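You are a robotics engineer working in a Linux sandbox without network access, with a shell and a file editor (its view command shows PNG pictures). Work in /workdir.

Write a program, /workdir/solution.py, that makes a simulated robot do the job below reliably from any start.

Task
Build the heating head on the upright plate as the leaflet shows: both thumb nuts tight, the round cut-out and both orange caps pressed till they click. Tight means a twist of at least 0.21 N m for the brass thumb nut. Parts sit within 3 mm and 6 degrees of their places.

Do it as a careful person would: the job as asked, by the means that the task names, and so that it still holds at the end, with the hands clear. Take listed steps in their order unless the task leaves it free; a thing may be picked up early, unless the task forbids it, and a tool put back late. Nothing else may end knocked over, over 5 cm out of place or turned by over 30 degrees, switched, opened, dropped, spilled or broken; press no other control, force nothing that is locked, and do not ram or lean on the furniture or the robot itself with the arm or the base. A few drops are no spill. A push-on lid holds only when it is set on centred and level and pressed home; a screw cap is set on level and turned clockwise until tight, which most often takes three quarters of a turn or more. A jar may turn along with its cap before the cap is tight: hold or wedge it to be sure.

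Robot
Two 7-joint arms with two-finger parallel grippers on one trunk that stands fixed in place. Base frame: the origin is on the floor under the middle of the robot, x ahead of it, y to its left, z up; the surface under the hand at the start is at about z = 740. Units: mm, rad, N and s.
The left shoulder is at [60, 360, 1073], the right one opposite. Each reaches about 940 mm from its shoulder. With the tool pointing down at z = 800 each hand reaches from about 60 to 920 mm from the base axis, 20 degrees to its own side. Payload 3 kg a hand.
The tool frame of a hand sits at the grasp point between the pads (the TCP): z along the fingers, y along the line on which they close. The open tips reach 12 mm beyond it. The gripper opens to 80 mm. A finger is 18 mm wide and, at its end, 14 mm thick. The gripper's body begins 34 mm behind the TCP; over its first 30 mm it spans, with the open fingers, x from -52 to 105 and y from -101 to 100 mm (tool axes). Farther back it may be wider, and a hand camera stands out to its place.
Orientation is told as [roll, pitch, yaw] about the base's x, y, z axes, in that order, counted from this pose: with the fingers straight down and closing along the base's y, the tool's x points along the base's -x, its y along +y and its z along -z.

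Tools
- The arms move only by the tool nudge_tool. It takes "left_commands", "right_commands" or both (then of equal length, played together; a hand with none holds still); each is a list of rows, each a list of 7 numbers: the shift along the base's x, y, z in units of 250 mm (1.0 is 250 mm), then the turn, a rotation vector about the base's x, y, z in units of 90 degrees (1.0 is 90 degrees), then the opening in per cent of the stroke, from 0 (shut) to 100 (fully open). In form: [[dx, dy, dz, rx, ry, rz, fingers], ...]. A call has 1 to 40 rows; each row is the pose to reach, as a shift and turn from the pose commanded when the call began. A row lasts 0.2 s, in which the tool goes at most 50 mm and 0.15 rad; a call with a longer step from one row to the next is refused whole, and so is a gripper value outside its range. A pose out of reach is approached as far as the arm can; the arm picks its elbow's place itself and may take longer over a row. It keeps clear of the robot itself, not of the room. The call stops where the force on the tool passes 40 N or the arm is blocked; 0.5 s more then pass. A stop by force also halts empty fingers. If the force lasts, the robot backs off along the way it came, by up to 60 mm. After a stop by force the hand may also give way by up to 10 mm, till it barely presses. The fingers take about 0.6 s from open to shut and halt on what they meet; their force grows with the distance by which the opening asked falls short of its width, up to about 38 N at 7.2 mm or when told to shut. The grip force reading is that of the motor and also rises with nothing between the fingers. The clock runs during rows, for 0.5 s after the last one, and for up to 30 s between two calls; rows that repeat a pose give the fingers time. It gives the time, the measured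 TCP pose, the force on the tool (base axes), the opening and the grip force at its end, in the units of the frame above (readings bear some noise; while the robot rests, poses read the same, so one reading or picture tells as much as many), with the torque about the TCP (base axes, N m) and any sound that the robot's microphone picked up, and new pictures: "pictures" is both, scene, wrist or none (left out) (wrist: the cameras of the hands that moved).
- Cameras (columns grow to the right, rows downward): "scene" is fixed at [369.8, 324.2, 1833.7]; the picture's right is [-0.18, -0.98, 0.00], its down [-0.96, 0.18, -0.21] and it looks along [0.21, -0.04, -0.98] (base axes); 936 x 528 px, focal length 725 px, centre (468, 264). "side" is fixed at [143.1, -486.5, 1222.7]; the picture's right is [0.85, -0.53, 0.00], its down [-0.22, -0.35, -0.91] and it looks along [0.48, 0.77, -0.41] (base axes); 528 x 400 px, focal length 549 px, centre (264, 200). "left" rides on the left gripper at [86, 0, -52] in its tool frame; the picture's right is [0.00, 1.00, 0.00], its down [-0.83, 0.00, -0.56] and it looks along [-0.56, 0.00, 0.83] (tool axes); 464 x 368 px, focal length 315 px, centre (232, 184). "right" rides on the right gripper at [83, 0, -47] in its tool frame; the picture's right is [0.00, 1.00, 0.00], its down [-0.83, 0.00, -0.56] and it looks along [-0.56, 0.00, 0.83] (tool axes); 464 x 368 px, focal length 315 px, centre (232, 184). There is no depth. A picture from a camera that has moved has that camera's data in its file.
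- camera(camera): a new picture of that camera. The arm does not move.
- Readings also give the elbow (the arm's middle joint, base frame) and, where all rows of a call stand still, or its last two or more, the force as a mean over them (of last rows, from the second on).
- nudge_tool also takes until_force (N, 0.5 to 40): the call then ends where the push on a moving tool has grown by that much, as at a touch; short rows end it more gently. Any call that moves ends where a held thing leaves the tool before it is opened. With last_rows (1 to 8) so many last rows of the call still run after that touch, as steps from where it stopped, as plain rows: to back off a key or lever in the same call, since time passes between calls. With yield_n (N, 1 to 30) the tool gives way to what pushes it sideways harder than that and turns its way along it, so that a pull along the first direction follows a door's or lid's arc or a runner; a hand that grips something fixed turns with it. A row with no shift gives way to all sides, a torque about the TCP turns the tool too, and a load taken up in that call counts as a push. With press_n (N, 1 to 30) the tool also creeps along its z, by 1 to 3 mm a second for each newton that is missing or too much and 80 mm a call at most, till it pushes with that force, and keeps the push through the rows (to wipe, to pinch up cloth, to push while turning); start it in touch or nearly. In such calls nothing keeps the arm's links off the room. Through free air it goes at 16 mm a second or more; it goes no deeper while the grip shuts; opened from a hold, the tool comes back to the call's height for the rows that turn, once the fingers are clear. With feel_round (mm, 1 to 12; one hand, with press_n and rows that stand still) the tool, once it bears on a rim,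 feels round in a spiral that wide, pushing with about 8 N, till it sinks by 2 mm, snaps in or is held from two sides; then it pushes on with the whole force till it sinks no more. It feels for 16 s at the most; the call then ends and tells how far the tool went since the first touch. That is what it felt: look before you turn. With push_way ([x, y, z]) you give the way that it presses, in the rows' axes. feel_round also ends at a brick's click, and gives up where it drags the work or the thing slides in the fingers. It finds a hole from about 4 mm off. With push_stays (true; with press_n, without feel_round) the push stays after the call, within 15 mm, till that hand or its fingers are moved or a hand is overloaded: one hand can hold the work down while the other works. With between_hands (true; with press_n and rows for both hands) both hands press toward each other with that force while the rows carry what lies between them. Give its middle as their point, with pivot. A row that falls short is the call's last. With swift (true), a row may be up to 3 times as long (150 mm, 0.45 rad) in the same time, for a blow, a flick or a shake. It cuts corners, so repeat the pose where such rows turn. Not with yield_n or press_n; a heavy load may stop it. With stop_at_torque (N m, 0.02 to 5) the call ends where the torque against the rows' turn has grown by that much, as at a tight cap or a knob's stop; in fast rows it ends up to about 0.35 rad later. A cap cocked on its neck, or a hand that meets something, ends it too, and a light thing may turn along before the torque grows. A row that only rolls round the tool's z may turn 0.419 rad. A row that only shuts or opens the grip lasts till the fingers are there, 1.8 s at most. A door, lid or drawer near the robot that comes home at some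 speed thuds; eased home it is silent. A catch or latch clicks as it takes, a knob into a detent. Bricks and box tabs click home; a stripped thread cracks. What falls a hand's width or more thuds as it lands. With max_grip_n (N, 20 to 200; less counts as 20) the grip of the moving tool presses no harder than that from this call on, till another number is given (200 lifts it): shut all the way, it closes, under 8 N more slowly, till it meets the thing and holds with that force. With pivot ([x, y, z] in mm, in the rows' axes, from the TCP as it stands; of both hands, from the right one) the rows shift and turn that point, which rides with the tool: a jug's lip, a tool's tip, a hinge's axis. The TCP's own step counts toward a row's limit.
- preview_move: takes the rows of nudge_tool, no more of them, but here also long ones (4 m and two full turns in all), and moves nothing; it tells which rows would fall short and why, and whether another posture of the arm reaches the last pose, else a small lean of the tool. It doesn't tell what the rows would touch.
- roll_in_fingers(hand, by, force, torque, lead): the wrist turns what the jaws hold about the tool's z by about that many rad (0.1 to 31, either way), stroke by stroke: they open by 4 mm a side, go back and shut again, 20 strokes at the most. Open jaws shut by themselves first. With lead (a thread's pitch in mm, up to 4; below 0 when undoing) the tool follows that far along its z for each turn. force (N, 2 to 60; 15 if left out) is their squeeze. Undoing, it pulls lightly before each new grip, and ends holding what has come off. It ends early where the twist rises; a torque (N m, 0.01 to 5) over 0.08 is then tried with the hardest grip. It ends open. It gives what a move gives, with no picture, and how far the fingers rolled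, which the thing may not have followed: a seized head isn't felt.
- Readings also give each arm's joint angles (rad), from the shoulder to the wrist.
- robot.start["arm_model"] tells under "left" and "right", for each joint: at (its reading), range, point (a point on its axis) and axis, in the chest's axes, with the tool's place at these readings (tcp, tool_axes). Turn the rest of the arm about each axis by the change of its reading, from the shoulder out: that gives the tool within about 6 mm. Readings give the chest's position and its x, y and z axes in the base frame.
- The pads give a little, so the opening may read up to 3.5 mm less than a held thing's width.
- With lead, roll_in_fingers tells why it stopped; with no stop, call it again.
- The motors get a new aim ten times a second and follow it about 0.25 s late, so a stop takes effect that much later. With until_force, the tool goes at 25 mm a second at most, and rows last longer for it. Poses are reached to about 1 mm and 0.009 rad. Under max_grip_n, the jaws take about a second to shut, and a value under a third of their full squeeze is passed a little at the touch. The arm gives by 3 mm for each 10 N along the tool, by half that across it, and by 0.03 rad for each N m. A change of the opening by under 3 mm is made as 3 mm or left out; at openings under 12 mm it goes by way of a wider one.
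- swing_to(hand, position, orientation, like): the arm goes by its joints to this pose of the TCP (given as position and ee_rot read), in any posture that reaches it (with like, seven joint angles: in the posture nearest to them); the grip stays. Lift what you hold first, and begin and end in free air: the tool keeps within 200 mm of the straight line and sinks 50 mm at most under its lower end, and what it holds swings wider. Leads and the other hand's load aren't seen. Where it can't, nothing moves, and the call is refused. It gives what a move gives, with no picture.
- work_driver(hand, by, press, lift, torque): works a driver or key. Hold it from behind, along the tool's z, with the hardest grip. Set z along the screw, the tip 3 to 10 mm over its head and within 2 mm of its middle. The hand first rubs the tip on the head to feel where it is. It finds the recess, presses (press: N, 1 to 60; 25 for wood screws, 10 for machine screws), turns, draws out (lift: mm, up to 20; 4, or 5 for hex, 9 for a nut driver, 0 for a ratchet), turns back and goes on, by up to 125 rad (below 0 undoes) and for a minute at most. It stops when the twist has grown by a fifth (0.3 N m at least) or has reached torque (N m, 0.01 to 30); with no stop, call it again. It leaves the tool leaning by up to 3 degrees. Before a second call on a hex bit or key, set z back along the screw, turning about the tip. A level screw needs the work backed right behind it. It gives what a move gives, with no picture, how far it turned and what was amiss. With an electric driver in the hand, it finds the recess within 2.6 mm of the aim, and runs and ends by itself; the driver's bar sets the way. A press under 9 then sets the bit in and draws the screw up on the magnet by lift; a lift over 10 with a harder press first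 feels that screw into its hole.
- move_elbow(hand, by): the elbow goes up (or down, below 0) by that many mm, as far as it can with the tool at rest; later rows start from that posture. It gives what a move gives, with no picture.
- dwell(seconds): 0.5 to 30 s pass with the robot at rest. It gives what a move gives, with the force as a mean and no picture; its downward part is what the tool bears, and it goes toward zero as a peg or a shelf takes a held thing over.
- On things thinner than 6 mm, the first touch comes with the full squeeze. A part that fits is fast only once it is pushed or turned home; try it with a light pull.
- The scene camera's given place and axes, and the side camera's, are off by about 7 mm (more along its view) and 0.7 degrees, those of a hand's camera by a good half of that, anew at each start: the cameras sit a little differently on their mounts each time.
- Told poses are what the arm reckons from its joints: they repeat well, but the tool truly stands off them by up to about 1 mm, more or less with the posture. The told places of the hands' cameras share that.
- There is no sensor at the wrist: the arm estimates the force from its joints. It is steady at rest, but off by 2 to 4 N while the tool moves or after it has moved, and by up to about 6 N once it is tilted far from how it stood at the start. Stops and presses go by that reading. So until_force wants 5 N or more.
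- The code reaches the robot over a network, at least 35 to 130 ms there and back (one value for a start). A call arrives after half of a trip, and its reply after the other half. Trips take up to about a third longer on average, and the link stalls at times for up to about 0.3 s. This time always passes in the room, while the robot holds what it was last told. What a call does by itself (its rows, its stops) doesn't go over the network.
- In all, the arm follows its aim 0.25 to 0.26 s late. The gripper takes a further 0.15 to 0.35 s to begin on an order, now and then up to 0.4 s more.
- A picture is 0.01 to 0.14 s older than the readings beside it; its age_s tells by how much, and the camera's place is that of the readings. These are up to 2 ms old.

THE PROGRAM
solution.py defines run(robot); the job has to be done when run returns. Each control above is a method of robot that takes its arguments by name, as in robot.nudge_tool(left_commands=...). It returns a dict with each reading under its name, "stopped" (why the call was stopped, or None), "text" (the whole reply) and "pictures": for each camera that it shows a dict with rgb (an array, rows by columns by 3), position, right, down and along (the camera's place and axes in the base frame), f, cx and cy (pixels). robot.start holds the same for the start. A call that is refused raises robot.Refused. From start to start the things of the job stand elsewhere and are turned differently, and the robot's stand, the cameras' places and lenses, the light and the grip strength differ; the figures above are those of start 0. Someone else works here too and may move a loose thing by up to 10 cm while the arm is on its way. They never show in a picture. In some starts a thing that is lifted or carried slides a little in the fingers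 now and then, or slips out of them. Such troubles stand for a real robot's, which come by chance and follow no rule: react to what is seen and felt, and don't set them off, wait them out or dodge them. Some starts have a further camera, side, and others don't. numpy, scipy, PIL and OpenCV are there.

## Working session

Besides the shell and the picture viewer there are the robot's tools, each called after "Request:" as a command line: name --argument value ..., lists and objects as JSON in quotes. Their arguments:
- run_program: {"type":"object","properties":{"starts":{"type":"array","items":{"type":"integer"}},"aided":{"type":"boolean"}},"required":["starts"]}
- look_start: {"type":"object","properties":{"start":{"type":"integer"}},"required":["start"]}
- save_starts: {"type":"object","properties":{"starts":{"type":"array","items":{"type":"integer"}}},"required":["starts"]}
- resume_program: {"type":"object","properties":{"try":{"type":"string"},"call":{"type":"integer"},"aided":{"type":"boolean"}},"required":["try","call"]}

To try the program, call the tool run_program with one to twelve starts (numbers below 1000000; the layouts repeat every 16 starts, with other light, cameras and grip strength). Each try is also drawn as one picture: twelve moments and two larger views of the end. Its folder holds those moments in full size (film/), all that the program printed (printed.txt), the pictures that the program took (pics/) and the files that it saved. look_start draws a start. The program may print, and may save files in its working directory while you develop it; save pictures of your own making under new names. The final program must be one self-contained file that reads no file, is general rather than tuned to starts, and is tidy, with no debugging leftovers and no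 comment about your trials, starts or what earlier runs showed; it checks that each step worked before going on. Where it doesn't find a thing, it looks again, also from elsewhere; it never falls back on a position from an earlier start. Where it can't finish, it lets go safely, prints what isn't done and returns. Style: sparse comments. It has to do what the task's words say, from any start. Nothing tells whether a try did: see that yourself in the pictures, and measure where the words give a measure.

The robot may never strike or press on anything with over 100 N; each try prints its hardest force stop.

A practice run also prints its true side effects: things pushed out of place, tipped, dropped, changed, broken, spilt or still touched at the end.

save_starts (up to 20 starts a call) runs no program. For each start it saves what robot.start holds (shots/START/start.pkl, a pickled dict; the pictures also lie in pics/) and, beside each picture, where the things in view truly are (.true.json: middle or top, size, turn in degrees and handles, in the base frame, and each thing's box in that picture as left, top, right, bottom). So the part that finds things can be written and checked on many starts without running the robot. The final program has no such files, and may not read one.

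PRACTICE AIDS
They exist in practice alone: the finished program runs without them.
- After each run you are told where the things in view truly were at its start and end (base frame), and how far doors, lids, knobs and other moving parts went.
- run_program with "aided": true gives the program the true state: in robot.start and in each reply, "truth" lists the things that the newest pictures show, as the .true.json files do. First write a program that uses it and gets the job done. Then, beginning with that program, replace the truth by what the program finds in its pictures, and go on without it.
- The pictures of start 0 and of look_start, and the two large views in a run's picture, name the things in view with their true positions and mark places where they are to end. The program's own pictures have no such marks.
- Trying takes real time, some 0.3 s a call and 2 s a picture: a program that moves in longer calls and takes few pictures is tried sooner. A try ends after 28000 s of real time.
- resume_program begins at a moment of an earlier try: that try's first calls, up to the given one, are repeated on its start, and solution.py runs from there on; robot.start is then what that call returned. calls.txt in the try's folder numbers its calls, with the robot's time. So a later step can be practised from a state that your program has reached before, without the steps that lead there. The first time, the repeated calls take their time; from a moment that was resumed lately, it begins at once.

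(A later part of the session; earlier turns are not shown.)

View /workdir/v/a.png

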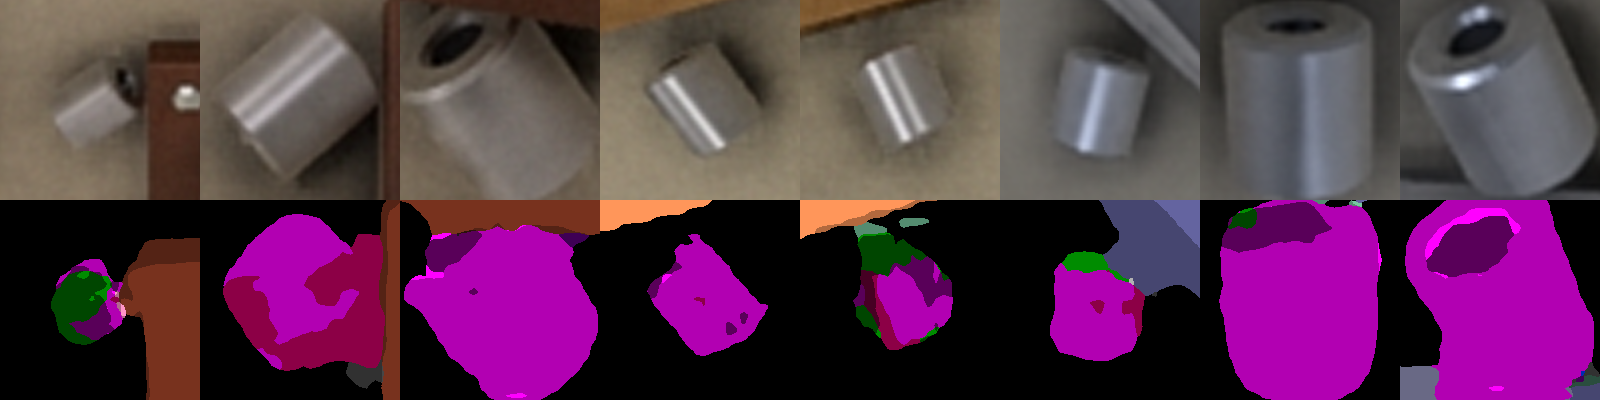

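```bash
cd /workdir/dev; cat synth.py
```

```text
import os; os.environ['OPENBLAS_NUM_THREADS']='1'
import sys,time,pickle; sys.path.insert(0,'/workdir/src'); sys.path.insert(0,'/workdir/dev')
from a_shapes import *
import a_shapes as S
f4=np.float32
# name: (srgb colour, metal, gloss, colour jitter, texture)
MAT=dict(table=((170,158,135),0,0,.025,'cloud'),wood=((170,122,70),0,.02,.07,'grain'),pad=((168,117,62),0,.03,.06,'spots'),base=((88,47,34),0,.05,.08,'cloud'),
 alu=((152,150,152),.55,.3,.04,'alu'),holder=((160,156,154),.4,.2,.04,'alu'),steel=((150,148,150),.7,.6,.04,'alu'),zinc=((165,170,163),.85,1.,.04,'speck'),washer=((150,154,150),.8,1.,.04,'alu'),
 brass=((170,122,28),.8,.9,.08,None),flange=((40,37,37),0,.06,.05,'cloud'),tube=((24,23,21),0,.05,.05,None),black=((30,29,28),0,.08,.05,None),rubber=((42,40,39),0,.01,.04,None),
 finger=((185,186,188),0,.05,.04,None),blue=((30,52,130),0,.15,.10,None),orange=((210,90,38),0,.08,.07,None),red=((185,30,36),0,.08,.08,None),button=((135,22,24),0,.08,.08,None),
 cream=((175,155,115),0,.05,.04,None),white=((195,190,182),0,.1,.03,None),yellow=((170,172,25),0,.08,.08,None),green=((22,135,72),0,.08,.08,None),paper=((200,194,190),0,0,.03,'leaflet'),card=((190,184,180),0,0,.03,None),
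 tape=((175,168,162),0,0,.04,'text'),wall=((180,175,172),0,0,.06,'cloud'),floor=((40,110,90),0,0,.2,'patch'),bench=((32,32,36),0,.02,.1,None),robot=((205,205,208),0,.15,.04,None),
 clip=((205,155,25),0,.06,.06,None),junk0=((0,0,0),0,.1,0,None),junk1=((0,0,0),0,.1,0,None),junk2=((0,0,0),.5,.5,0,None))
MI={k:i for i,k in enumerate(MAT)}; TEX=[v[4] for v in MAT.values()]
def nrm(T):
    N=np.cross(T[:,1]-T[:,0],T[:,2]-T[:,0]); return N/(np.linalg.norm(N,axis=1,keepdims=True)+1e-12)
class Vis:
    def __init__(s,*pieces,crease=.8):
        s.T=np.concatenate([m.triangles for m,_ in pieces]); s.mat=np.concatenate([np.full(len(m.triangles),MI[n]) for m,n in pieces])
        N=nrm(s.T); V=np.repeat(N[:,None],3,1).reshape(-1,3); key=np.unique(np.round(s.T.reshape(-1,3),2),axis=0,return_inverse=True)[1].ravel()
        out=V.copy(); o=np.argsort(key); 
        if crease<1:
          for g in np.split(o,np.flatnonzero(np.diff(key[o]))+1):
            n=V[g]; u=np.unique(np.round(n,3),axis=0); out[g]=((n@u.T)>crease)@u
        s.N=(out/np.linalg.norm(out,axis=1,keepdims=True)).reshape(-1,3,3)
        P=s.T.reshape(-1,3); s.c=(P.min(0)+P.max(0))/2; s.r=np.linalg.norm(P-s.c,axis=1).max()
W='background'
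def La(profile,count=24): return lathe(W,profile,count=count)
def ring(r,h,bore,cb,c): return La([(cb,0),(r-c,0),(r,c),(r,h-c),(r-c,h),(cb,h),(bore,h-(cb-bore)),(bore,cb-bore),(cb,0)])
def Bx(x,y,z0,z1,c=0,at=(0,0)): return prism(rectangle(x,y,c)+at,z0,z1,W)
def holed(hx,hy,z0,z1,holes,corner=0):
    """plate with holes (x,y,outline,depth or None)"""
    out=[band(loop(rectangle(hx,hy,corner),z0),loop(rectangle(hx,hy,corner),z1),W,0)]
    holes=sorted(holes,key=lambda h:h[0]); cuts=[-hy]+[(a[0]+a[1][:,1].max()+b[0]+b[1][:,1].min())/2 for a,b in zip(holes,holes[1:])]+[hy]
    for (y,o,depth),lo,hi in zip(holes,cuts,cuts[1:]):
        R=rectangle(hx,hy,corner); R=np.c_[R[:,0],R[:,1].clip(lo,hi)]
        if corner: R[np.isclose(R[:,1],lo)&(lo>-hy),0]=np.sign(R[np.isclose(R[:,1],lo)&(lo>-hy),0])*hx; R[np.isclose(R[:,1],hi)&(hi<hy),0]=np.sign(R[np.isclose(R[:,1],hi)&(hi<hy),0])*hx
        c=o.mean(0)+(0,y); I=o+(0,y); ang=lambda P:np.arctan2(P[:,1]-c[1],P[:,0]-c[0])
        A=np.unique(np.round(np.r_[ang(R),ang(I)],6))
        def hit(P):
            d=np.c_[np.cos(A),np.sin(A)]; e=np.roll(P,-1,0)-P; k=np.abs(e).sum(1)>1e-9; n=np.c_[e[:,1],-e[:,0]][k]; den=d@n.T
            return c+d*np.where(den>1e-9,((P[k]-c)*n).sum(1)/np.where(den>1e-9,den,1),1e9).min(1)[:,None]
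        O,J=hit(R),hit(I); zb=z0 if depth is None else z1-depth
        out+=[band(loop(O,z1),loop(J,z1),W,0),band(loop(I,z1),loop(I,zb),W,0)]
        out+=[band(loop(J,z0),loop(O,z0),W,0)] if depth is None else [lid(I,zb,W,0),lid(R,z0,W,0,False)]
    return join(out)
C16=lambda r:circle(r,20)*1.008
def rivets(pts,z): return join([La([(3.2,z),(2.6,z+.7),(1.2,z+1.1),(0,z+1.2)],10).at(shift(x,y)) for x,y in pts])
def knurl():
    o=circle(14,72)*np.where(np.arange(72)%3==0,.955,1.003)[:,None]
    return band(loop(o*.96,5),loop(o,5.7),W,0)+band(loop(o,5.7),loop(o,14.3),W,0)+band(loop(o,14.3),loop(o*.96,15),W,0)+band(loop(o*.96,15),loop(circle(3.7,72),15),W,0)+band(loop(circle(7,72),5),loop(o*.96,5),W,0)
def sub(m,name): k=m.labels//3==CLASSES.index(name); return Mesh(m.triangles[k],m.labels[k])
def tagvis():
    r=circle(8); b=np.vstack([r[18:],r[:7],[(-19,8),(-19,-8)]]); A=np.arctan2(b[:,1],b[:,0]); A=np.unique(np.r_[A,np.linspace(-3.1,3.1,20)]); d=np.c_[np.cos(A),np.sin(A)]
    e=np.roll(b,-1,0)-b; n=np.c_[e[:,1],-e[:,0]]; den=d@n.T; O=d*np.where(den>1e-9,(b*n).sum(1)/np.where(den>1e-9,den,1),1e9).min(1)[:,None]; J=d*3.4
    blade=join([band(loop(O,0),loop(O,1.8),W,0),band(loop(O,1.8),loop(J,1.8),W,0),band(loop(J,1.8),loop(J,0),W,0),band(loop(J,0),loop(O,0),W,0)])
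    F=shift(z=5)@turn(Y,90*DEG); o=rectangle(5,6,2.5)
    sl=join([lid(o*.75,-38,W,0,False),band(loop(o*.75,-38),loop(o,-36.8),W,0),band(loop(o,-36.8),loop(o,-20.2),W,0),band(loop(o,-20.2),loop(o*.75,-19),W,0),lid(o*.75,-19,W,0)])
    return Vis((blade,'brass'),(sl.at(F),'yellow'),(Bx(5.1,1.6,-38.1,-18.9).at(F),'green'))
H4=lambda:[(y,C16(r),None) for y,r in four_holes(3.5,5.4)]
side=lambda r,x,y,z:lid(circle(r,16),0,W,0).at(shift(x,y,z)@turn(Y,np.sign(x)*90*DEG))
VIS=dict(
 plate=Vis((holed(11,70,-100,0,[(-37,C16(3.5),32),(37,C16(4),25),(0,rectangle(4.5,23.5,3),63)]),'alu'),(sub(MESHES['plate'],'rod'),'zinc'),(side(7,-11.05,37,-14),'red'),(join([side(3.7,x,y,-55) for x in(-11.05,11.05) for y in(-41,41)]),'black')),
 holder=Vis((holed(21.5,80.5,10,40,[(0,rectangle(11.4,70.5),25)]),'holder'),(Bx(45,95,0,10,1.5),'base'),(rivets([(x,y) for x in(-36,36) for y in(-86,86)],10),'washer'),(Bx(6,36,10,10.1,0,(-33,0)),'tape')),
 rack=Vis((holed(24,80,0,34,[(y,C16(r)-(4,0),d) for y,r,d in[(-62,4.8,8),(-22,4.8,8),(22,3.8,20),(62,3.4,28)]]).at(shift(-24))+holed(24,80,0,34,[(0,rectangle(4.7,24)+(6,0),30)]).at(shift(24)),'wood'),(rivets([(34,-66),(34,66)],34),'washer')),
 board=Vis((sub(MESHES['board'],'wood'),'wood'),(sub(MESHES['board'],'rod')+rivets([(34,0)],8),'washer')),
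 leaflet=Vis((MESHES['leaflet'],'paper'),(Bx(90,150,0,2,0,(100,0))+Bx(130,150,-2,0,0,(130,0)).at(shift(190)@turn(Y,-104*DEG)),'card')),
 element=Vis((sub(MESHES['element'],'tube'),'tube'),(sub(MESHES['element'],'rod'),'zinc')),tag=tagvis(),
 link=Vis((La([(0,0),(2.7,0),(3.5,.8),(3.5,22)]),'zinc'),(La([(3.5,22),(6,22),(6.5,22.5),(6.5,36.2),(5.7,37),(0,37)]),'red')),
 sensor=Vis((La([(0,0),(2.2,0),(3,1),(3,30)])+La([(0,30),(6.7,30),(6.7,41.7),(5.7,42.5),(0,42.5)],6),'brass'),(La([(3.9,42.5),(3.9,45.3),(3.3,46),(0,46)]),'black')),
 bead=Vis((ring(7.5,13,2.5,3.4,.7),'blue')),spacer=Vis((ring(8,18,3.6,4.4,.7),'steel')),washer=Vis((ring(7.9,1.8,3.3,3.5,.2),'washer')),
 nut=Vis((knurl()+La([(3.7,15),(3.1,14.4),(3.1,.6),(3.7,0),(7,0),(7,5)]),'brass'),crease=.93),
 cutout=Vis((La([(0,0),(7.2,0),(8,.8),(8,6)]),'steel'),(La([(8,6),(7.9,6),(7.9,16.1),(7.3,16.8),(0,16.8)]),'cream'),(La([(2.5,16.8),(2.5,19.5),(2.2,19.8),(0,19.8)]),'button')),
 bush=Vis((La([(3,0),(4.5,0),(4.5,8),(7.5,8),(7.5,18.3),(6.8,19),(3.4,19),(2.5,18.1),(2.5,.5),(3,0)]),'white')),
 cap=Vis((La([(0,12),(2.2,12),(2.2,1),(3.2,0),(6.2,0),(6.5,.3),(6.5,14),(4.7,16),(0,16)]),'orange')),
 shield=Vis((holed(26.5,74,10,12,H4())+Bx(1,74,0,10,0,(25.5,0))+Bx(1,74,0,10,0,(-25.5,0)),'steel')),pad=Vis((holed(22,72,0,10,H4(),3),'pad')),
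 flange=Vis((holed(25,74,0,10,H4()+[(0,C16(8.4),4)],6)+join([Bx(21,1,10,13,0,(0,y)) for y in(-66.5,-45.5,45.5,66.5)]),'flange')))
LAB=dict(MESHES); LAB['plate']=MESHES['plate']+prism(rectangle(11,70),-100,-74,'plate'); LAB['leaflet']=MESHES['leaflet']+Mesh(VIS['leaflet'].T[VIS['leaflet'].mat==MI['card']],label('leaflet',0))
def add(name,vis,cls,kind=0):
    VIS[name]=vis; LAB[name]=Mesh(vis.T,label(cls,kind))
r0=np.random.default_rng(0)
def fingervis(r):
    a=9+r.normal(0,.15); t=7.7+r.normal(0,.2); c=r.uniform(1,3); across=turn(X,-90*DEG); y1=r.uniform(.8,2.2); y0=r.uniform(-.4,.2)
    cen=np.array([0,-2.9]); O=rectangle(a,9.15,.2)+cen; I=rectangle(a-r.uniform(0,1),9.15-r.uniform(0,1),c)+cen
    pad=join([band(loop(I,y0+1),loop(O,y1+1),W,0),band(loop(O,y1+1),loop(O,t),W,0),lid(O,t,W,0),lid(I,y0+1,W,0,False)]); g=r.uniform(1,2)
    for sx in(-1,1):
        for sz in(-1,1):
            Q=np.clip((I-cen)*(sx,sz),g*.4,None)*(sx,sz)+cen; Q2=np.clip((I-cen)*(sx,sz)*.97,g,None)*(sx,sz)+cen
            pad+=band(loop(Q2,y0),loop(Q,y0+1),W,0)+lid(Q2,y0,W,0,False)
    pad=pad.at(across); k=t+r.uniform(4.2,5)
    tip=prism(rectangle(a-.2,9.1)+cen,t,k,W).at(across)
    body=band(loop(rectangle(10.5,5)+(0,21+r.normal()),-24),loop(rectangle(a-.2,(k-t+1)/2)+(0,(k+t-1)/2),-6.3),W,0)+prism(rectangle(10.5,5)+(0,21),-40,-24,W)
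    return Vis((pad,'rubber'),(tip+body,'finger'),crease=1),Mesh(pad.triangles,label('rubber',0))+tip+body
for i in range(12): VIS[f'finger{i}'],LAB[f'finger{i}']=fingervis(r0); LAB[f'finger{i}'].labels=np.where(LAB[f'finger{i}'].labels<3,0,LAB[f'finger{i}'].labels)
add('knob',Vis((La([(0,0),(11,0),(11,2.5),(10,2.6),(9,15),(8,16),(0,16)],18),'black'),(Bx(3.5,.6,16,16.1,0,(4,0)),'white'),crease=.97),'clutter')
add('clip',Vis((Bx(14,6,5,11,1)+Bx(4,6,0,5,1,(10,0))+Bx(4,6,0,5,1,(-10,0)),'clip')),'clutter')
add('motor',Vis((Bx(38,19,0,30,6),'steel'),(Bx(6,20,0,32,5,(44,0))+Bx(4,4,30,30.2,2,(10,0)),'black'),(La([(2,0),(2,15),(0,15)],8).at(shift(-38,0,15)@turn(Y,-90*DEG)),'zinc')),'clutter')
add('sink',Vis((Bx(20,12,0,3)+join([Bx(.7,12,3,22,0,(x,0)) for x in np.linspace(-19,19,9)]),'alu')),'clutter')
for i in range(40):
    ps=[]
    for j in range(r0.integers(1,5)):
        h=r0.uniform(3,30); m=Bx(*r0.uniform(3,35,2),0,h,r0.choice([0,2])) if r0.random()<.7 else La([(0,0),(q:=r0.choice([r0.uniform(2,4),r0.uniform(10,25)]),0),(q,h),(0,h)],12)
        ps.append((m.at(shift(*r0.normal(0,12,2),j*r0.uniform(0,5))@turn(Z,r0.choice([0,r0.uniform(0,6)]))),r0.choice(['junk0','junk1','junk2','green','black'])))
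    add(f'junk{i}',Vis(*ps),'clutter')
def grid(x0,x1,y0,y1,n):
    xs=np.linspace(x0,x1,n+1); ys=np.linspace(y0,y1,n+1)
    return join([lid(np.array([(b,d),(a,d),(a,c),(b,c)]),0,W,0) for a,b in zip(xs,xs[1:]) for c,d in zip(ys,ys[1:])])
add('robot',Vis((La([(0,0),(70,0),(70,20),(55,60),(55,200),(40,260),(0,280)],16),'robot'),(La([(56,120),(56,135)],16),'black')),W)
add('bench',Vis((Bx(90,300,-30,25),'bench')),W)
LEAF=(cv2.imread('/workdir/dev/leaflet.png')[...,::-1]/f4(200)).astype(f4)**2.2
LEAFS=[cv2.GaussianBlur(LEAF,(0,0),s) for s in(.3,.8,1.5)]
TXT=np.full((48,288),255,'u1'); cv2.putText(TXT,'HEATING HEAD',(14,37),0,1.17,25,4,cv2.LINE_AA); TXT=TXT/f4(255)
def noise(n,s,r): 
    k=np.fft.fftfreq(n); K=k[:,None]**2+k**2; a=np.fft.ifft2(np.fft.fft2(r.normal(size=(n,n)))*np.exp(-K*(2*np.pi*s)**2/2)).real; return (a/a.std()).astype(f4)
NZ=noise(256,2,r0); NZ=(NZ*.35+noise(256,6,r0)*.55+noise(256,16,r0)*.75); N1=noise(256,2,r0)
def samp(t,u,v,border=cv2.BORDER_WRAP):
    n=len(u); m=-n%1024; u=np.pad(u.astype(f4),(0,m)).reshape(-1,1024); v=np.pad(v.astype(f4),(0,m)).reshape(-1,1024)
    if border==cv2.BORDER_WRAP: u%=256; v%=256
    o=cv2.remap(t,u,v,cv2.INTER_LINEAR,borderMode=border); return o.reshape(n+m,-1)[:n].squeeze(-1) if t.ndim==2 else o.reshape(n+m,-1)[:n]
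HEIGHT=dict(element=120,link=37,sensor=46,bead=13,spacer=18,shield=12,pad=10,flange=13,tag=10,washer=1.8,nut=15,cutout=19.8,bush=19,cap=16)
WIDTH=dict(element=42,link=13,sensor=12.5,bead=15,spacer=16,shield=53,pad=44,flange=50,tag=12,washer=15.8,nut=28,cutout=16,bush=15,cap=13)
ORDER=[('element',0,-63),('link',37,-22),('sensor',-37,-30),('bead',19,1),('bead',-19,1),('spacer',56,0),('spacer',-56,0),('shield',0,8),('pad',0,20),('flange',0,30),('tag',56,40),('washer',-56,40),
 ('nut',56,41.8),('nut',-56,41.8),('cutout',0,36),('bush',19,32),('bush',-19,32),('cap',19,51),('cap',-19,51)]
R0=pose(rotation=np.diag([-1.,1,-1])); MOUNT=pose((86.35,0,-52.1),np.array([(0,1,0),(-.827,0,-.562),(-.562,0,.827)]).T)
def jit(r,t,a): return pose(r.normal(0,t,3),spin(r.normal(0,a*DEG,3)))
def rest(name,F,z):
    F=F.copy(); F[2,3]+=z-apply(F,VIS[name].T.reshape(-1,3))[:,2].min(); return F
def loose(name,r,xy,z):
    u=r.random(); tilt=0
    if name in('cap','cutout'): tilt=90 if u<.8 else 0 if u<.93 else 180
    elif name in('link','sensor'): tilt=0 if u<.72 else 84 if u<.97 else 180
    elif name=='element': tilt=90
    elif name in('tag','washer'): tilt=0 if u<.6 else r.uniform(5,55) if u<.9 else 180
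    elif name in('bead','spacer','bush','nut'): tilt=0 if u<.8 else 90 if u<.93 else 180
    elif u>.95: tilt=180
    ax=turn(Z,r.uniform(0,7)) if name in('tag','sensor') else np.eye(4)
    return rest(name,shift(*xy)@turn(Z,r.uniform(0,7))@turn(Y,tilt*DEG)@ax,z)
DROP=.6
def scene(r):
    I=[]; P=shift(655,300,853)@turn(Z,r.normal(0,.03)); RK=shift(602+r.normal(0,15),525+r.normal(0,15),740)@turn(Z,r.normal(0,.05)); B=shift(602+r.normal(0,15),75+r.normal(0,15),740)@turn(Z,r.normal(0,.05))
    LF=shift(r.uniform(760,880),r.uniform(230,480),740)@turn(Z,r.normal(0,.1))
    I+=[('plate',P),('holder',P@shift(z=-113)),('rack',RK),('board',B),('leaflet',LF)]
    k=0 if r.random()<.2 else r.integers(0,20); mode=r.choice(['look','plate','grasp','hold'],p=[.56,.17,.07,.20]); held=None; foci=[]; lo=[]
    if k==19 and mode in('hold',): k=18
    hot=np.array([r.uniform(350,850),r.uniform(-130,850)]); taken=[]
    def ground(xy,rad):
        for F,hx,hy,z in((P,24,83,None),(RK,48,80,774),(B,48,84,748),(P,45,95,750),(LF@shift(100),95,210,None)):
            q=np.abs(apply(inverse(F),[*xy,0])[:2])-(hx,hy)
            if q.max()<-3 and rad<30 and z: return z
            if q.max()<rad*.7: return None
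        return 740
    def spot(rad,near=None):
        for t in range(30):
            xy=near+r.normal(0,25,2) if near is not None and t<10 else hot+r.normal(0,38,2) if r.random()<(.55 if rad<30 else .25) else np.array([r.uniform(320,860),r.uniform(-140,880)])
            z=ground(xy,rad)
            if z and all(np.hypot(*(xy-c))>(rad+q)*(.55 if max(rad,q)>50 else .95) for c,q in taken): break
        taken.append((xy,rad)); return xy,z or 740
    es=jit(r,.4,.6) if k<8 else jit(r,.15,.1); dz=r.normal(0,.8)
    for i,(n,y,z) in enumerate(ORDER):
        F=P@(es if n in('element','bead','cap') else np.eye(4))@shift(0,y,z+(dz if n in('element','bead','cap') else 0))@jit(r,.2,.2 if n in('shield','pad','flange','element') else 1)
        if n=='tag': F=F@turn(Z,r.normal(0,.07))
        elif n not in('element','shield','pad','flange'): F=F@turn(Z,r.uniform(0,7))
        if i<k:
            if i==k-1 and r.random()<.25: F=F@shift(z=r.uniform(0,max(3,48-z) if n!='element' else 30))@jit(r,0,2 if n in('shield','pad','flange','element') else 6)
            I.append((n,F)); foci.append((apply(F,VIS[n].c),1+3*(i>=k-2)))
        elif i==k and mode=='hold': held=(n,F)
        else:
            if n=='element' and r.random()<.9: F=RK@shift(30,0,4)@jit(r,.5,1.5)
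< truncated lines 169-170 >
            else: F=loose(n,r,*spot(VIS[n].r*(1 if VIS[n].r>50 else .8),B[:2,3] if r.random()<(.75 if n in('tag','washer') else .12) else None))
            I.append((n,F)); lo.append((n,F))
    for n in r.choice(['bead','spacer','washer','nut','cutout','bush','cap','link','sensor','tag','washer','cutout','spacer'],r.integers(0,9)):
        F=loose(n,r,*spot(VIS[n].r*.8,[B,B,RK,P@shift(r.choice([-33,33]))][r.integers(4)][:2,3]+r.normal(0,(5,30)) if r.random()<.35 else None)); I.append((n,F)); lo.append((n,F))
    if r.random()<DROP:
        mode='look' if r.random()<.8 else 'grasp'; held=None; lo=[]
        for n in r.choice(['element','link','sensor','shield','flange','pad','tag'],r.integers(1,3),p=[.55,.1,.1,.08,.08,.04,.05]):
            xy=[RK[:2,3]+r.normal(0,(50,70)),hot+r.normal(0,40,2),np.array([r.uniform(350,800),r.uniform(-100,850)])][r.integers(3)]; big=n in('shield','flange','pad')
            if (np.abs(xy-P[:2,3])<(60,120)).all() or apply(inverse(LF),[*xy,0])[0]>-40: xy=np.array([r.uniform(380,520),r.uniform(0,700)])
            z=ground(xy,5) or 740; lean=r.random()<.4
            if n=='element': R=turn(Y,(90+lean*r.uniform(-40,30))*DEG)@turn(Z,lean*r.normal(0,.4))
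            elif big or n=='tag': R=turn(X,np.pi*r.integers(2)+lean*r.normal(0,.3))@turn(Y,lean*r.normal(0,.5))
            else: R=turn(Y,(r.uniform(82,91)+lean*r.normal(0,12))*DEG)@turn(Z,r.uniform(0,7))
            F=rest(n,shift(*xy)@turn(Z,r.uniform(0,7))@R@pose(-VIS[n].c),z); I.append((n,F)); lo.append((n,F))
    junk=[]
    for n in list(r.choice(['knob','clip','motor','sink'],r.integers(0,4)))+[f'junk{j}' for j in r.integers(0,40,r.integers(0,4))]:
        xy,z=spot(VIS[n].r); F=shift(*xy,z)@turn(Z,r.uniform(0,7)); I.append((n,F)); junk.append((n,F))
    if r.random()<.5: I+=[('bench',shift(r.uniform(60,160),r.uniform(0,500),740)),('robot',shift(60,r.uniform(200,500),765))]
    if r.random()<.2: I.append(('robot',shift(r.uniform(300,700),r.uniform(-300,-100),r.uniform(800,1000))@jit(r,0,60)))
    yaw=r.uniform(-np.pi,np.pi) if r.random()<.6 else r.choice([0,90,-90])*DEG+r.normal(0,.1); width=r.choice([80,r.uniform(0,80)]); M=MOUNT@jit(r,2,.8)
    if mode in('look','plate') or (mode=='grasp' and not lo):
        u=r.random()*(.62 if len(lo)<3 else 1)
        if mode=='plate': T=apply(P,(0,r.uniform(-65,65),r.uniform(-10,55))); d=r.uniform(100,260)
        elif u<.62 and lo:
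            n,F=lo[r.integers(len(lo))]; T=apply(F,VIS[n].c+r.uniform(-1,1,3)*np.ptp(VIS[n].T.reshape(-1,3),axis=0)*.4); d=r.uniform(100,400)
        elif u<.70 and junk: n,F=junk[0]; T=apply(F,VIS[n].c); d=r.uniform(130,450)
        else:
            F,s=[(P@shift(z=-60),(40,80,50)),(RK@shift(z=30),(50,80,20)),(B@shift(z=8),(50,85,2)),(LF@turn(Y,-60*DEG)@shift(80),(100,220,1)),(shift(600,400,740),(450,700,1))][r.choice(5,p=[.25,.15,.15,.3,.15])]
            T=apply(F,r.uniform(-1,1,3)*s); d=r.uniform(130,480)
        R=turn(Z,yaw)@turn(Y,r.uniform(-28,40)*DEG)@turn(X,r.normal(0,.1))@R0
        ray=unit([r.uniform(-.6,.6),r.uniform(-.45,.45),1]); H=R.copy(); H[:3,3]=T-apply(R@M,ray*d); foc=[T]
    else:
        n,F=held if held else lo[r.integers(len(lo))]
        up=F[2,2]>.7; flat=n in('shield','pad','flange')
        if held:
            tilt=r.choice([0,r.normal(0,.25)],p=[.7,.3]) if n not in('cap','cutout') else r.choice([-45*DEG+r.normal(0,.2),r.normal(0,.3)],p=[.75,.25])
            gy=r.choice([-90,90])*DEG if flat else r.choice([0,180])*DEG if n in('element','tag') else r.choice([yaw,np.pi/2,-np.pi/2])
            gz=dict(element=r.uniform(100,122),link=r.uniform(30,42),sensor=r.uniform(37,48),washer=r.uniform(10,12.5),bush=r.uniform(17,26)).get(n,r.uniform(11.5,19))
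            if n in('cap','cutout'): gz=r.uniform(8,20)
            F=F if flat or n in('element','tag') else pose(F[:3,3])
            G=shift(r.uniform(-32,-24) if n=='tag' else 0,r.normal(0,15) if flat else 0,gz)@turn(Z,gy)@turn(Y,tilt)@R0@shift(r.normal(0,1.5),r.normal(0,.2))@turn(Y,r.normal(0,.06))
            if r.random()<.65: F=shift(r.normal(0,2),r.normal(0,2))@F; F[2,3]=max(F[2,3],(853+(57 if n not in('element','link','sensor','cutout') else 0)))+r.uniform(-8,25)
            else: xy,z=spot(20); F=shift(*xy,z+r.choice([r.uniform(0,30),r.uniform(30,220)]))@turn(Z,r.uniform(0,7))@turn(Y,r.choice([0,r.uniform(-1.6,1.6)]) if n in('cap','cutout') else r.normal(0,.1))@pose(rotation=F[:3,:3])
            H=F@G; width=WIDTH[n]-r.uniform(0,2); I.append((n,F@turn(Z,0 if flat or n in('element','tag') else r.normal(0,.1)+gy)))
            foc=[apply(F,VIS[n].c+r.uniform(-1,1,3)*np.ptp(VIS[n].T.reshape(-1,3),axis=0)*.45),apply(F,(0,0,r.uniform(-15,5))),H[:3,3]]
        else:
            c=apply(F,VIS[n].c); H=shift(*(c+r.normal(0,2,3)))@shift(z=r.uniform(5,50)+(50 if n=='element' else 0))@turn(Z,yaw)@turn(Y,r.choice([0,r.uniform(-.5,.9)]))@R0
            width=min(80,WIDTH[n]+r.uniform(4,40)); foc=[c,c,H[:3,3]]
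    fn=f'finger{r.integers(12)}'; I+=[(fn,H@shift(y=width/2)),(fn,H@turn(Z,np.pi)@shift(y=width/2))]
    if r.random()<.12: foc=foc+[apply(H,(0,r.choice([-1,1])*(width/2+4),3))]*2
    return I,H@M,foc
GRID={}
def render(I,CAM,f,centre,size,r,ss=2):
    """centre: principal point in crop pixel coordinates"""
    inv=inverse(CAM); w,h=size[0]*ss,size[1]*ss; F=f*ss; c=(np.array(centre)+.5)*ss-.5
    pl=np.array([(1,0,c[0]/F),(-1,0,(w-c[0])/F),(0,1,c[1]/F),(0,-1,(h-c[1])/F)]); pl/=np.linalg.norm(pl,axis=1,keepdims=True)
    I=[(n,A,inv@A) for n,A in I]; I=[(n,A,Q) for n,A,Q in I if (pl@apply(Q,VIS[n].c)).min()>-VIS[n].r]
    u,v=np.meshgrid(np.arange(w,dtype=f4),np.arange(h,dtype=f4)); ray=np.stack([(u-f4(c[0]))/f4(F),(v-f4(c[1]))/f4(F),np.ones_like(u)],-1).reshape(-1,3)@CAM[:3,:3].T.astype(f4); eye=CAM[:3,3].astype(f4)
    t=(740-eye[2])/np.minimum(ray[:,2],-.02); Pw=eye+ray*t[:,None]; mat=np.zeros(w*h,int); N=np.zeros((w*h,3),f4); N[:,2]=1
    mat[Pw[:,0]>r.uniform(1000,1150)]=MI['wall']; mat[Pw[:,1]>r.uniform(900,1050)]=MI['wall']; mat[Pw[:,0]<r.uniform(150,300)]=MI[r.choice(['floor','bench','wall'])]
    L=Pw.copy(); lab=np.zeros(w*h,'u1'); isf=np.zeros(w*h,bool)
    if I:
        T=np.concatenate([apply(Q,VIS[n].T) for n,A,Q in I]); idx,iz=rasterize(T,F,c,(w,h)); idx=idx.ravel(); iz=iz.ravel(); k=np.flatnonzero((idx>=0)&(iz*t>.999)); ti=idx[k]
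        used,ti=np.unique(ti,return_inverse=True); Tw=apply(CAM,T[used]); Nw=np.concatenate([VIS[n].N@A[:3,:3].T for n,A,Q in I])[used]
        own=np.concatenate([np.full(len(VIS[n].T),i) for i,(n,A,Q) in enumerate(I)])[used]
        Pw[k]=eye+ray[k]/iz[k,None].astype(f4); mat[k]=np.concatenate([VIS[n].mat for n,A,Q in I])[used][ti]
        E=np.stack([Tw[:,1]-Tw[:,0],Tw[:,2]-Tw[:,0],nrm(Tw)],1); G=np.linalg.solve(E,np.stack([Nw[:,1]-Nw[:,0],Nw[:,2]-Nw[:,0],0*Nw[:,0]],1)).astype(f4)
        N[k]=Nw[:,0].astype(f4)[ti]+np.einsum('ni,nij->nj',Pw[k]-Tw[:,0].astype(f4)[ti],G[ti]); o=own[ti]
        for i in np.unique(own):
            q=k[o==i]; n,A,_=I[i]; A=inverse(A@shift(z=5)@turn(Y,-60*DEG) if n=='leaflet' else A); L[q]=apply(A,Pw[q]); isf[q]=n.startswith('finger')
        idx,iz=rasterize(np.concatenate([apply(Q,LAB[n].triangles) for n,A,Q in I]),F,c,(w,h)); idx=idx.ravel(); k=np.flatnonzero((idx>=0)&(iz.ravel()*t>.999)); lab[k]=np.concatenate([LAB[n].labels for n,A,Q in I])[idx[k]]
    col=np.array([m[0] for m in MAT.values()],f4)/255
    for j in('junk0','junk1'): col[MI[j]]=np.array([(30,140,60),(200,200,200),(30,30,32),(120,120,125),(90,45,35),(20,90,50),(220,215,200),(190,30,30),(205,160,30)][r.integers(9)])/255*r.uniform(.8,1.1)
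    col[MI['junk2']]=r.uniform(.4,.7)
    J=np.array([m[3] for m in MAT.values()])[:,None]; col=(col*np.exp(r.normal(0,1,col.shape)*J*.55+r.normal(0,.06,(len(col),1))))**2.2
    if r.random()<.15: col[0]*=np.exp(r.normal(0,.05,3)+r.normal(0,.25))
    met=(np.array([m[1] for m in MAT.values()])*r.uniform(.6,1.3,len(col))).clip(0,1).astype(f4); glo=(np.array([m[2] for m in MAT.values()])*r.uniform(.3,1.6,len(col))).astype(f4)
    alb=col.astype(f4)[mat]; dist=np.median(np.linalg.norm(Pw[::97]-eye,axis=1))
    for m in np.flatnonzero(np.bincount(mat)):
        tx=TEX[m]
        if not tx: continue
        q=np.flatnonzero(mat==m); x,y,z=L[q].T; a,b=r.uniform(0,256,2); g=1
        if tx=='cloud': s=r.uniform(.15,.6); g=1+r.uniform(.02,.1)*samp(NZ,(x+z)*s+a,(y+z*.7)*s+b)
        elif tx=='patch': alb[q[samp(NZ,x*.3+a,y*.3+b)>.3]]=.3
        elif tx=='grain': g=1+r.uniform(.04,.17)*samp(NZ,(x+z)*r.uniform(.8,2.5)+a+y*r.normal(0,.15),y*.2+b)
        elif tx=='spots': g=1-r.uniform(.05,.2)*(samp(N1,(x+z)*1.3+a,(y+z)*1.3+b)-.6).clip(0)+.04*samp(NZ,x+a,y+b)
        elif tx=='alu':
            g=1+r.uniform(0,.05)*samp(NZ,(x+z)*2+a,(y+z*.3)*2+b); s=r.choice([.03,.1,.3])*(np.abs(N[q,2])>.9)+.02
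            N[q,0]+=s*samp(NZ,(x+z)*2+b,y*.7+a); N[q,1]+=s*samp(NZ,(x+z)*2+a,y*.7+b)
        elif tx=='speck':
            g=1+r.uniform(.05,.25)*samp(N1,(x-y)*3+a,z*r.uniform(1.5,4)+b); N[q,2]+=r.choice([.05,.15,.4])*np.sin(z*r.uniform(4,6.5)); N[q,0]+=.12*samp(N1,(x-y)*3+b,z*3+a)
        elif tx=='text': g=samp(TXT,(36-y)*4,(-27-x)*4,cv2.BORDER_REPLICATE)
        elif tx=='leaflet':
            c3=samp(LEAFS[min(2,int(dist/150))],(y+210)*2.5,x*2.5,cv2.BORDER_REPLICATE); c3[z<-.5]=r.uniform(.7,1); alb[q]*=c3[:,r.permutation(3)] if r.random()<.08 else c3; continue
        alb[q]*=np.asarray(g,f4).clip(.05)[...,None]
    N/=np.sqrt((N*N).sum(1))[:,None]; ray/=np.sqrt((ray*ray).sum(1))[:,None]; dn=(ray*N).sum(1); Rf=ray-2*dn[:,None]*N
    Ls=np.c_[r.normal(0,.6,(3,2)),np.ones(3)]; Ls[2]=-ray[len(ray)//2]+r.normal(0,.3,3)
    if r.random()<.25: Ls[0]=ray[len(ray)//2+w//2]*(1,1,-1)+r.normal(0,.15,3)
    Ls=(Ls/np.linalg.norm(Ls,axis=1,keepdims=True)).astype(f4); kl=(r.uniform(0,1,3)*(.6,.4,.3)).astype(f4); amb=r.uniform(.35,1); hs=r.uniform(.2,.45)
    shade=(amb*(1-hs+hs*N[:,2])+(N@Ls.T).clip(0)@kl)/(amb+Ls[:,2].clip(0)@kl)
    tint=np.exp(r.normal(0,.03,3)+np.array([.06,0,-.1])*r.uniform(0,1.5)).astype(f4); shade=shade[:,None]*(1+(tint-1)*(1-N[:,2:]))
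    gcol=np.tile(col[0].astype(f4),(w*h,1)); q=np.flatnonzero((met[mat]>0)&(Rf[:,2]<0)); mix=r.uniform(.55,1); soft=r.uniform(3,15)
    for n,A,Q in I:
        if n in('rack','board','holder') and len(q):
            hx,hy,z,m=dict(rack=(48,80,774,'wood'),board=(48,84,748,'wood'),holder=(45,95,750,'base'))[n]; t=(z-Pw[q,2])/np.minimum(Rf[q,2],-.05)
            e=np.abs(apply(inverse(A),Pw[q]+Rf[q]*t[:,None])[:,:2])-(hx,hy); k=(mix*(t>0)*(.5-e.max(1)/soft/2).clip(0,1))[:,None].astype(f4); gcol[q]=gcol[q]*(1-k)+k*col[MI[m]]
    up=1/(1+np.exp(-Rf[:,2:]*f4(r.uniform(3,12)))); env=gcol*f4(r.uniform(.45,1.05)/col[0].mean())*(1-up)+up*(r.uniform(.5,1.3)+(r.uniform(-.45,.3))*Rf[:,2:].clip(0))*np.exp(r.normal(0,.03,3)).astype(f4)
    a,b=r.uniform(0,256,2); env*=np.exp(r.uniform(.05,.35)*samp(NZ,Rf[:,0]*25+Rf[:,2]*15+a,Rf[:,1]*25+b))[:,None]
    spec=np.exp((Rf@Ls.T-1)*np.exp(r.uniform(np.log(8),np.log(90),3)).astype(f4))@(r.uniform(0,1,3)*(9,5,1.5)).astype(f4)
    mm=met[mat][:,None]; gg=glo[mat][:,None]
    img=alb*((1-mm)*shade+mm*(env+gg*spec[:,None]))+(1-mm)*gg*(.12*spec[:,None]+.04*env*(1+4*(1+dn[:,None]).clip(0,1)**3))*(mm<.1)
    hz=Pw[:,2].reshape(h,w); ppm=F/dist; hz=np.where(isf.reshape(h,w),np.median(hz),hz).astype(f4); ao=np.ones((h,w),f4); small=cv2.resize(hz,(w//4,h//4),interpolation=cv2.INTER_NEAREST)
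    for rad,kk in((r.uniform(1.5,4),r.uniform(.1,.6)),(r.uniform(6,16),r.uniform(.15,.9))):
        acc=np.zeros_like(small); n=12; sh=r.normal(0,.4,2)
        for j in range(n):
            d=rad*ppm/4*np.sqrt((j+.5)/n)*1.5; dx,dy=d*(np.cos(j*2.4)+sh[0]),d*(np.sin(j*2.4)+sh[1])
            dz=cv2.warpAffine(small,np.array([[1,0,dx],[0,1,dy]]),small.shape[::-1],flags=cv2.INTER_NEAREST,borderMode=cv2.BORDER_REPLICATE)-small
            acc+=(dz/rad).clip(0,1)/(1+(dz/rad/6)**2)
        acc=cv2.GaussianBlur(acc/n,(0,0),max(.5,rad*ppm/4*.22)); ao*=1-kk*cv2.resize(acc,(w,h))*(.4+.6*np.abs(N[:,2]).reshape(h,w)+.3)
    ao=ao.ravel().clip(.12); ao[isf]=r.uniform(.6,1.3)
    hole=(lab%3==2)&~np.isin(mat,[MI[k] for k in('red','black','steel','zinc','tube')])|(lab%3==2)&np.isin(lab//3,[CLASSES.index(k) for k in('spacer','shield')])&(mat!=MI['zinc'])
    ao[hole]*=np.where(np.isin(lab[hole]//3,[14,15]),r.uniform(.5,1),r.uniform(.08,.6))
    s=r.uniform(.05,.25); a,b=r.uniform(0,256,2); sd=samp(NZ,(Pw[:,0]+Pw[:,2]*.4)*s+a,(Pw[:,1]-Pw[:,2]*.3)*s+b); ao*=1-r.uniform(0,.5)/(1+np.exp(-(sd-r.normal(.3,.5))*r.uniform(1,7)))
    img*=ao[:,None]*f4(np.exp(r.normal(0.03,.15))); img=img.clip(0); p=r.uniform(2,5); img=(img/(1+img**p)**(1/p))**f4(1/2.2); img=img.reshape(h,w,3)
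    if ss>1:
        box=cv2.resize(img,size,interpolation=cv2.INTER_AREA)
        if r.random()<.4: ch=(np.indices(size[::-1]).sum(0)%2==0)[...,None] if r.random()<.0 else None; box=.5*box+.25*(img[::2,::2]+img[1::2,1::2])
        img=box
    return (img*255+.5).clip(0,255).astype('u1'),lab.reshape(h,w)
def sample(r,size=144):
    while True:
        I,CAM,foc=scene(r)
        if CAM[2,3]<780 or (np.abs(CAM[:3,3]-(655,300,850))<(45,95,85)).all() or apply(inverse(I[4][1]@turn(Y,-60*DEG)),CAM[:3,3])[2]<40: continue
        out=[]; f=314.7*np.exp(r.normal(0,.04))
        for T in [foc[j] for j in r.permutation(len(foc))[:1+(r.random()<.3)]]:
            q=apply(inverse(CAM),T)
            if q[2]<40: continue
            uv=q[:2]/q[2]*f+(231.5,183.5)+r.normal(0,14,2); o=(uv-size/2).clip(-10,(474-size,385-size))
            out.append(render(I,CAM,f,(231.5,183.5)-o,(size,size),r))
        if out: return out
PAL=np.random.default_rng(3).integers(40,255,(22,3)); PAL[0]=0
PAL[1:]=[(70,70,70),(120,50,30),(150,150,190),(0,255,255),(170,120,60),(90,0,120),(255,0,0),(255,200,0),(0,60,255),(255,0,255),(120,200,160),(255,150,90),(60,110,90),(170,255,0),(255,150,200),(255,255,0),(0,200,0),(255,255,255),(255,100,0),(100,100,160),(200,0,100)]
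def colour(lab): return (PAL[lab//3]*np.array([.7,1,.35])[lab%3][...,None]).astype('u1')
if __name__=='__main__':
    if sys.argv[1]=='show':
        from lib import sheet
        r=np.random.default_rng(int(sys.argv[2])); t=time.time(); o=[]
        while len(o)<72: o+=sample(r)
        print((time.time()-t)/len(o)); sheet([a for a,b in o[:72]],'../v/a.png',cols=12); sheet([colour(b)[::2,::2] for a,b in o[:72]],'../v/b.png',cols=12)
    else:
        r=np.random.default_rng(int(sys.argv[2])); os.makedirs('/workdir/data',exist_ok=True)
        for s in range(int(sys.argv[3])):
            o=[]
            while len(o)<1000:
                try: o+=[(cv2.imencode('.jpg',a,[cv2.IMWRITE_JPEG_QUALITY,98,cv2.IMWRITE_JPEG_SAMPLING_FACTOR,cv2.IMWRITE_JPEG_SAMPLING_FACTOR_444])[1].tobytes(),cv2.imencode('.png',b)[1].tobytes()) for a,b in sample(r)]
                except np.linalg.LinAlgError: pass
            pickle.dump(o,open(f'/workdir/data/tmp{sys.argv[2]}','wb')); os.rename(f'/workdir/data/tmp{sys.argv[2]}',f'/workdir/data/syn_{sys.argv[2]}_{s}.pkl')
```

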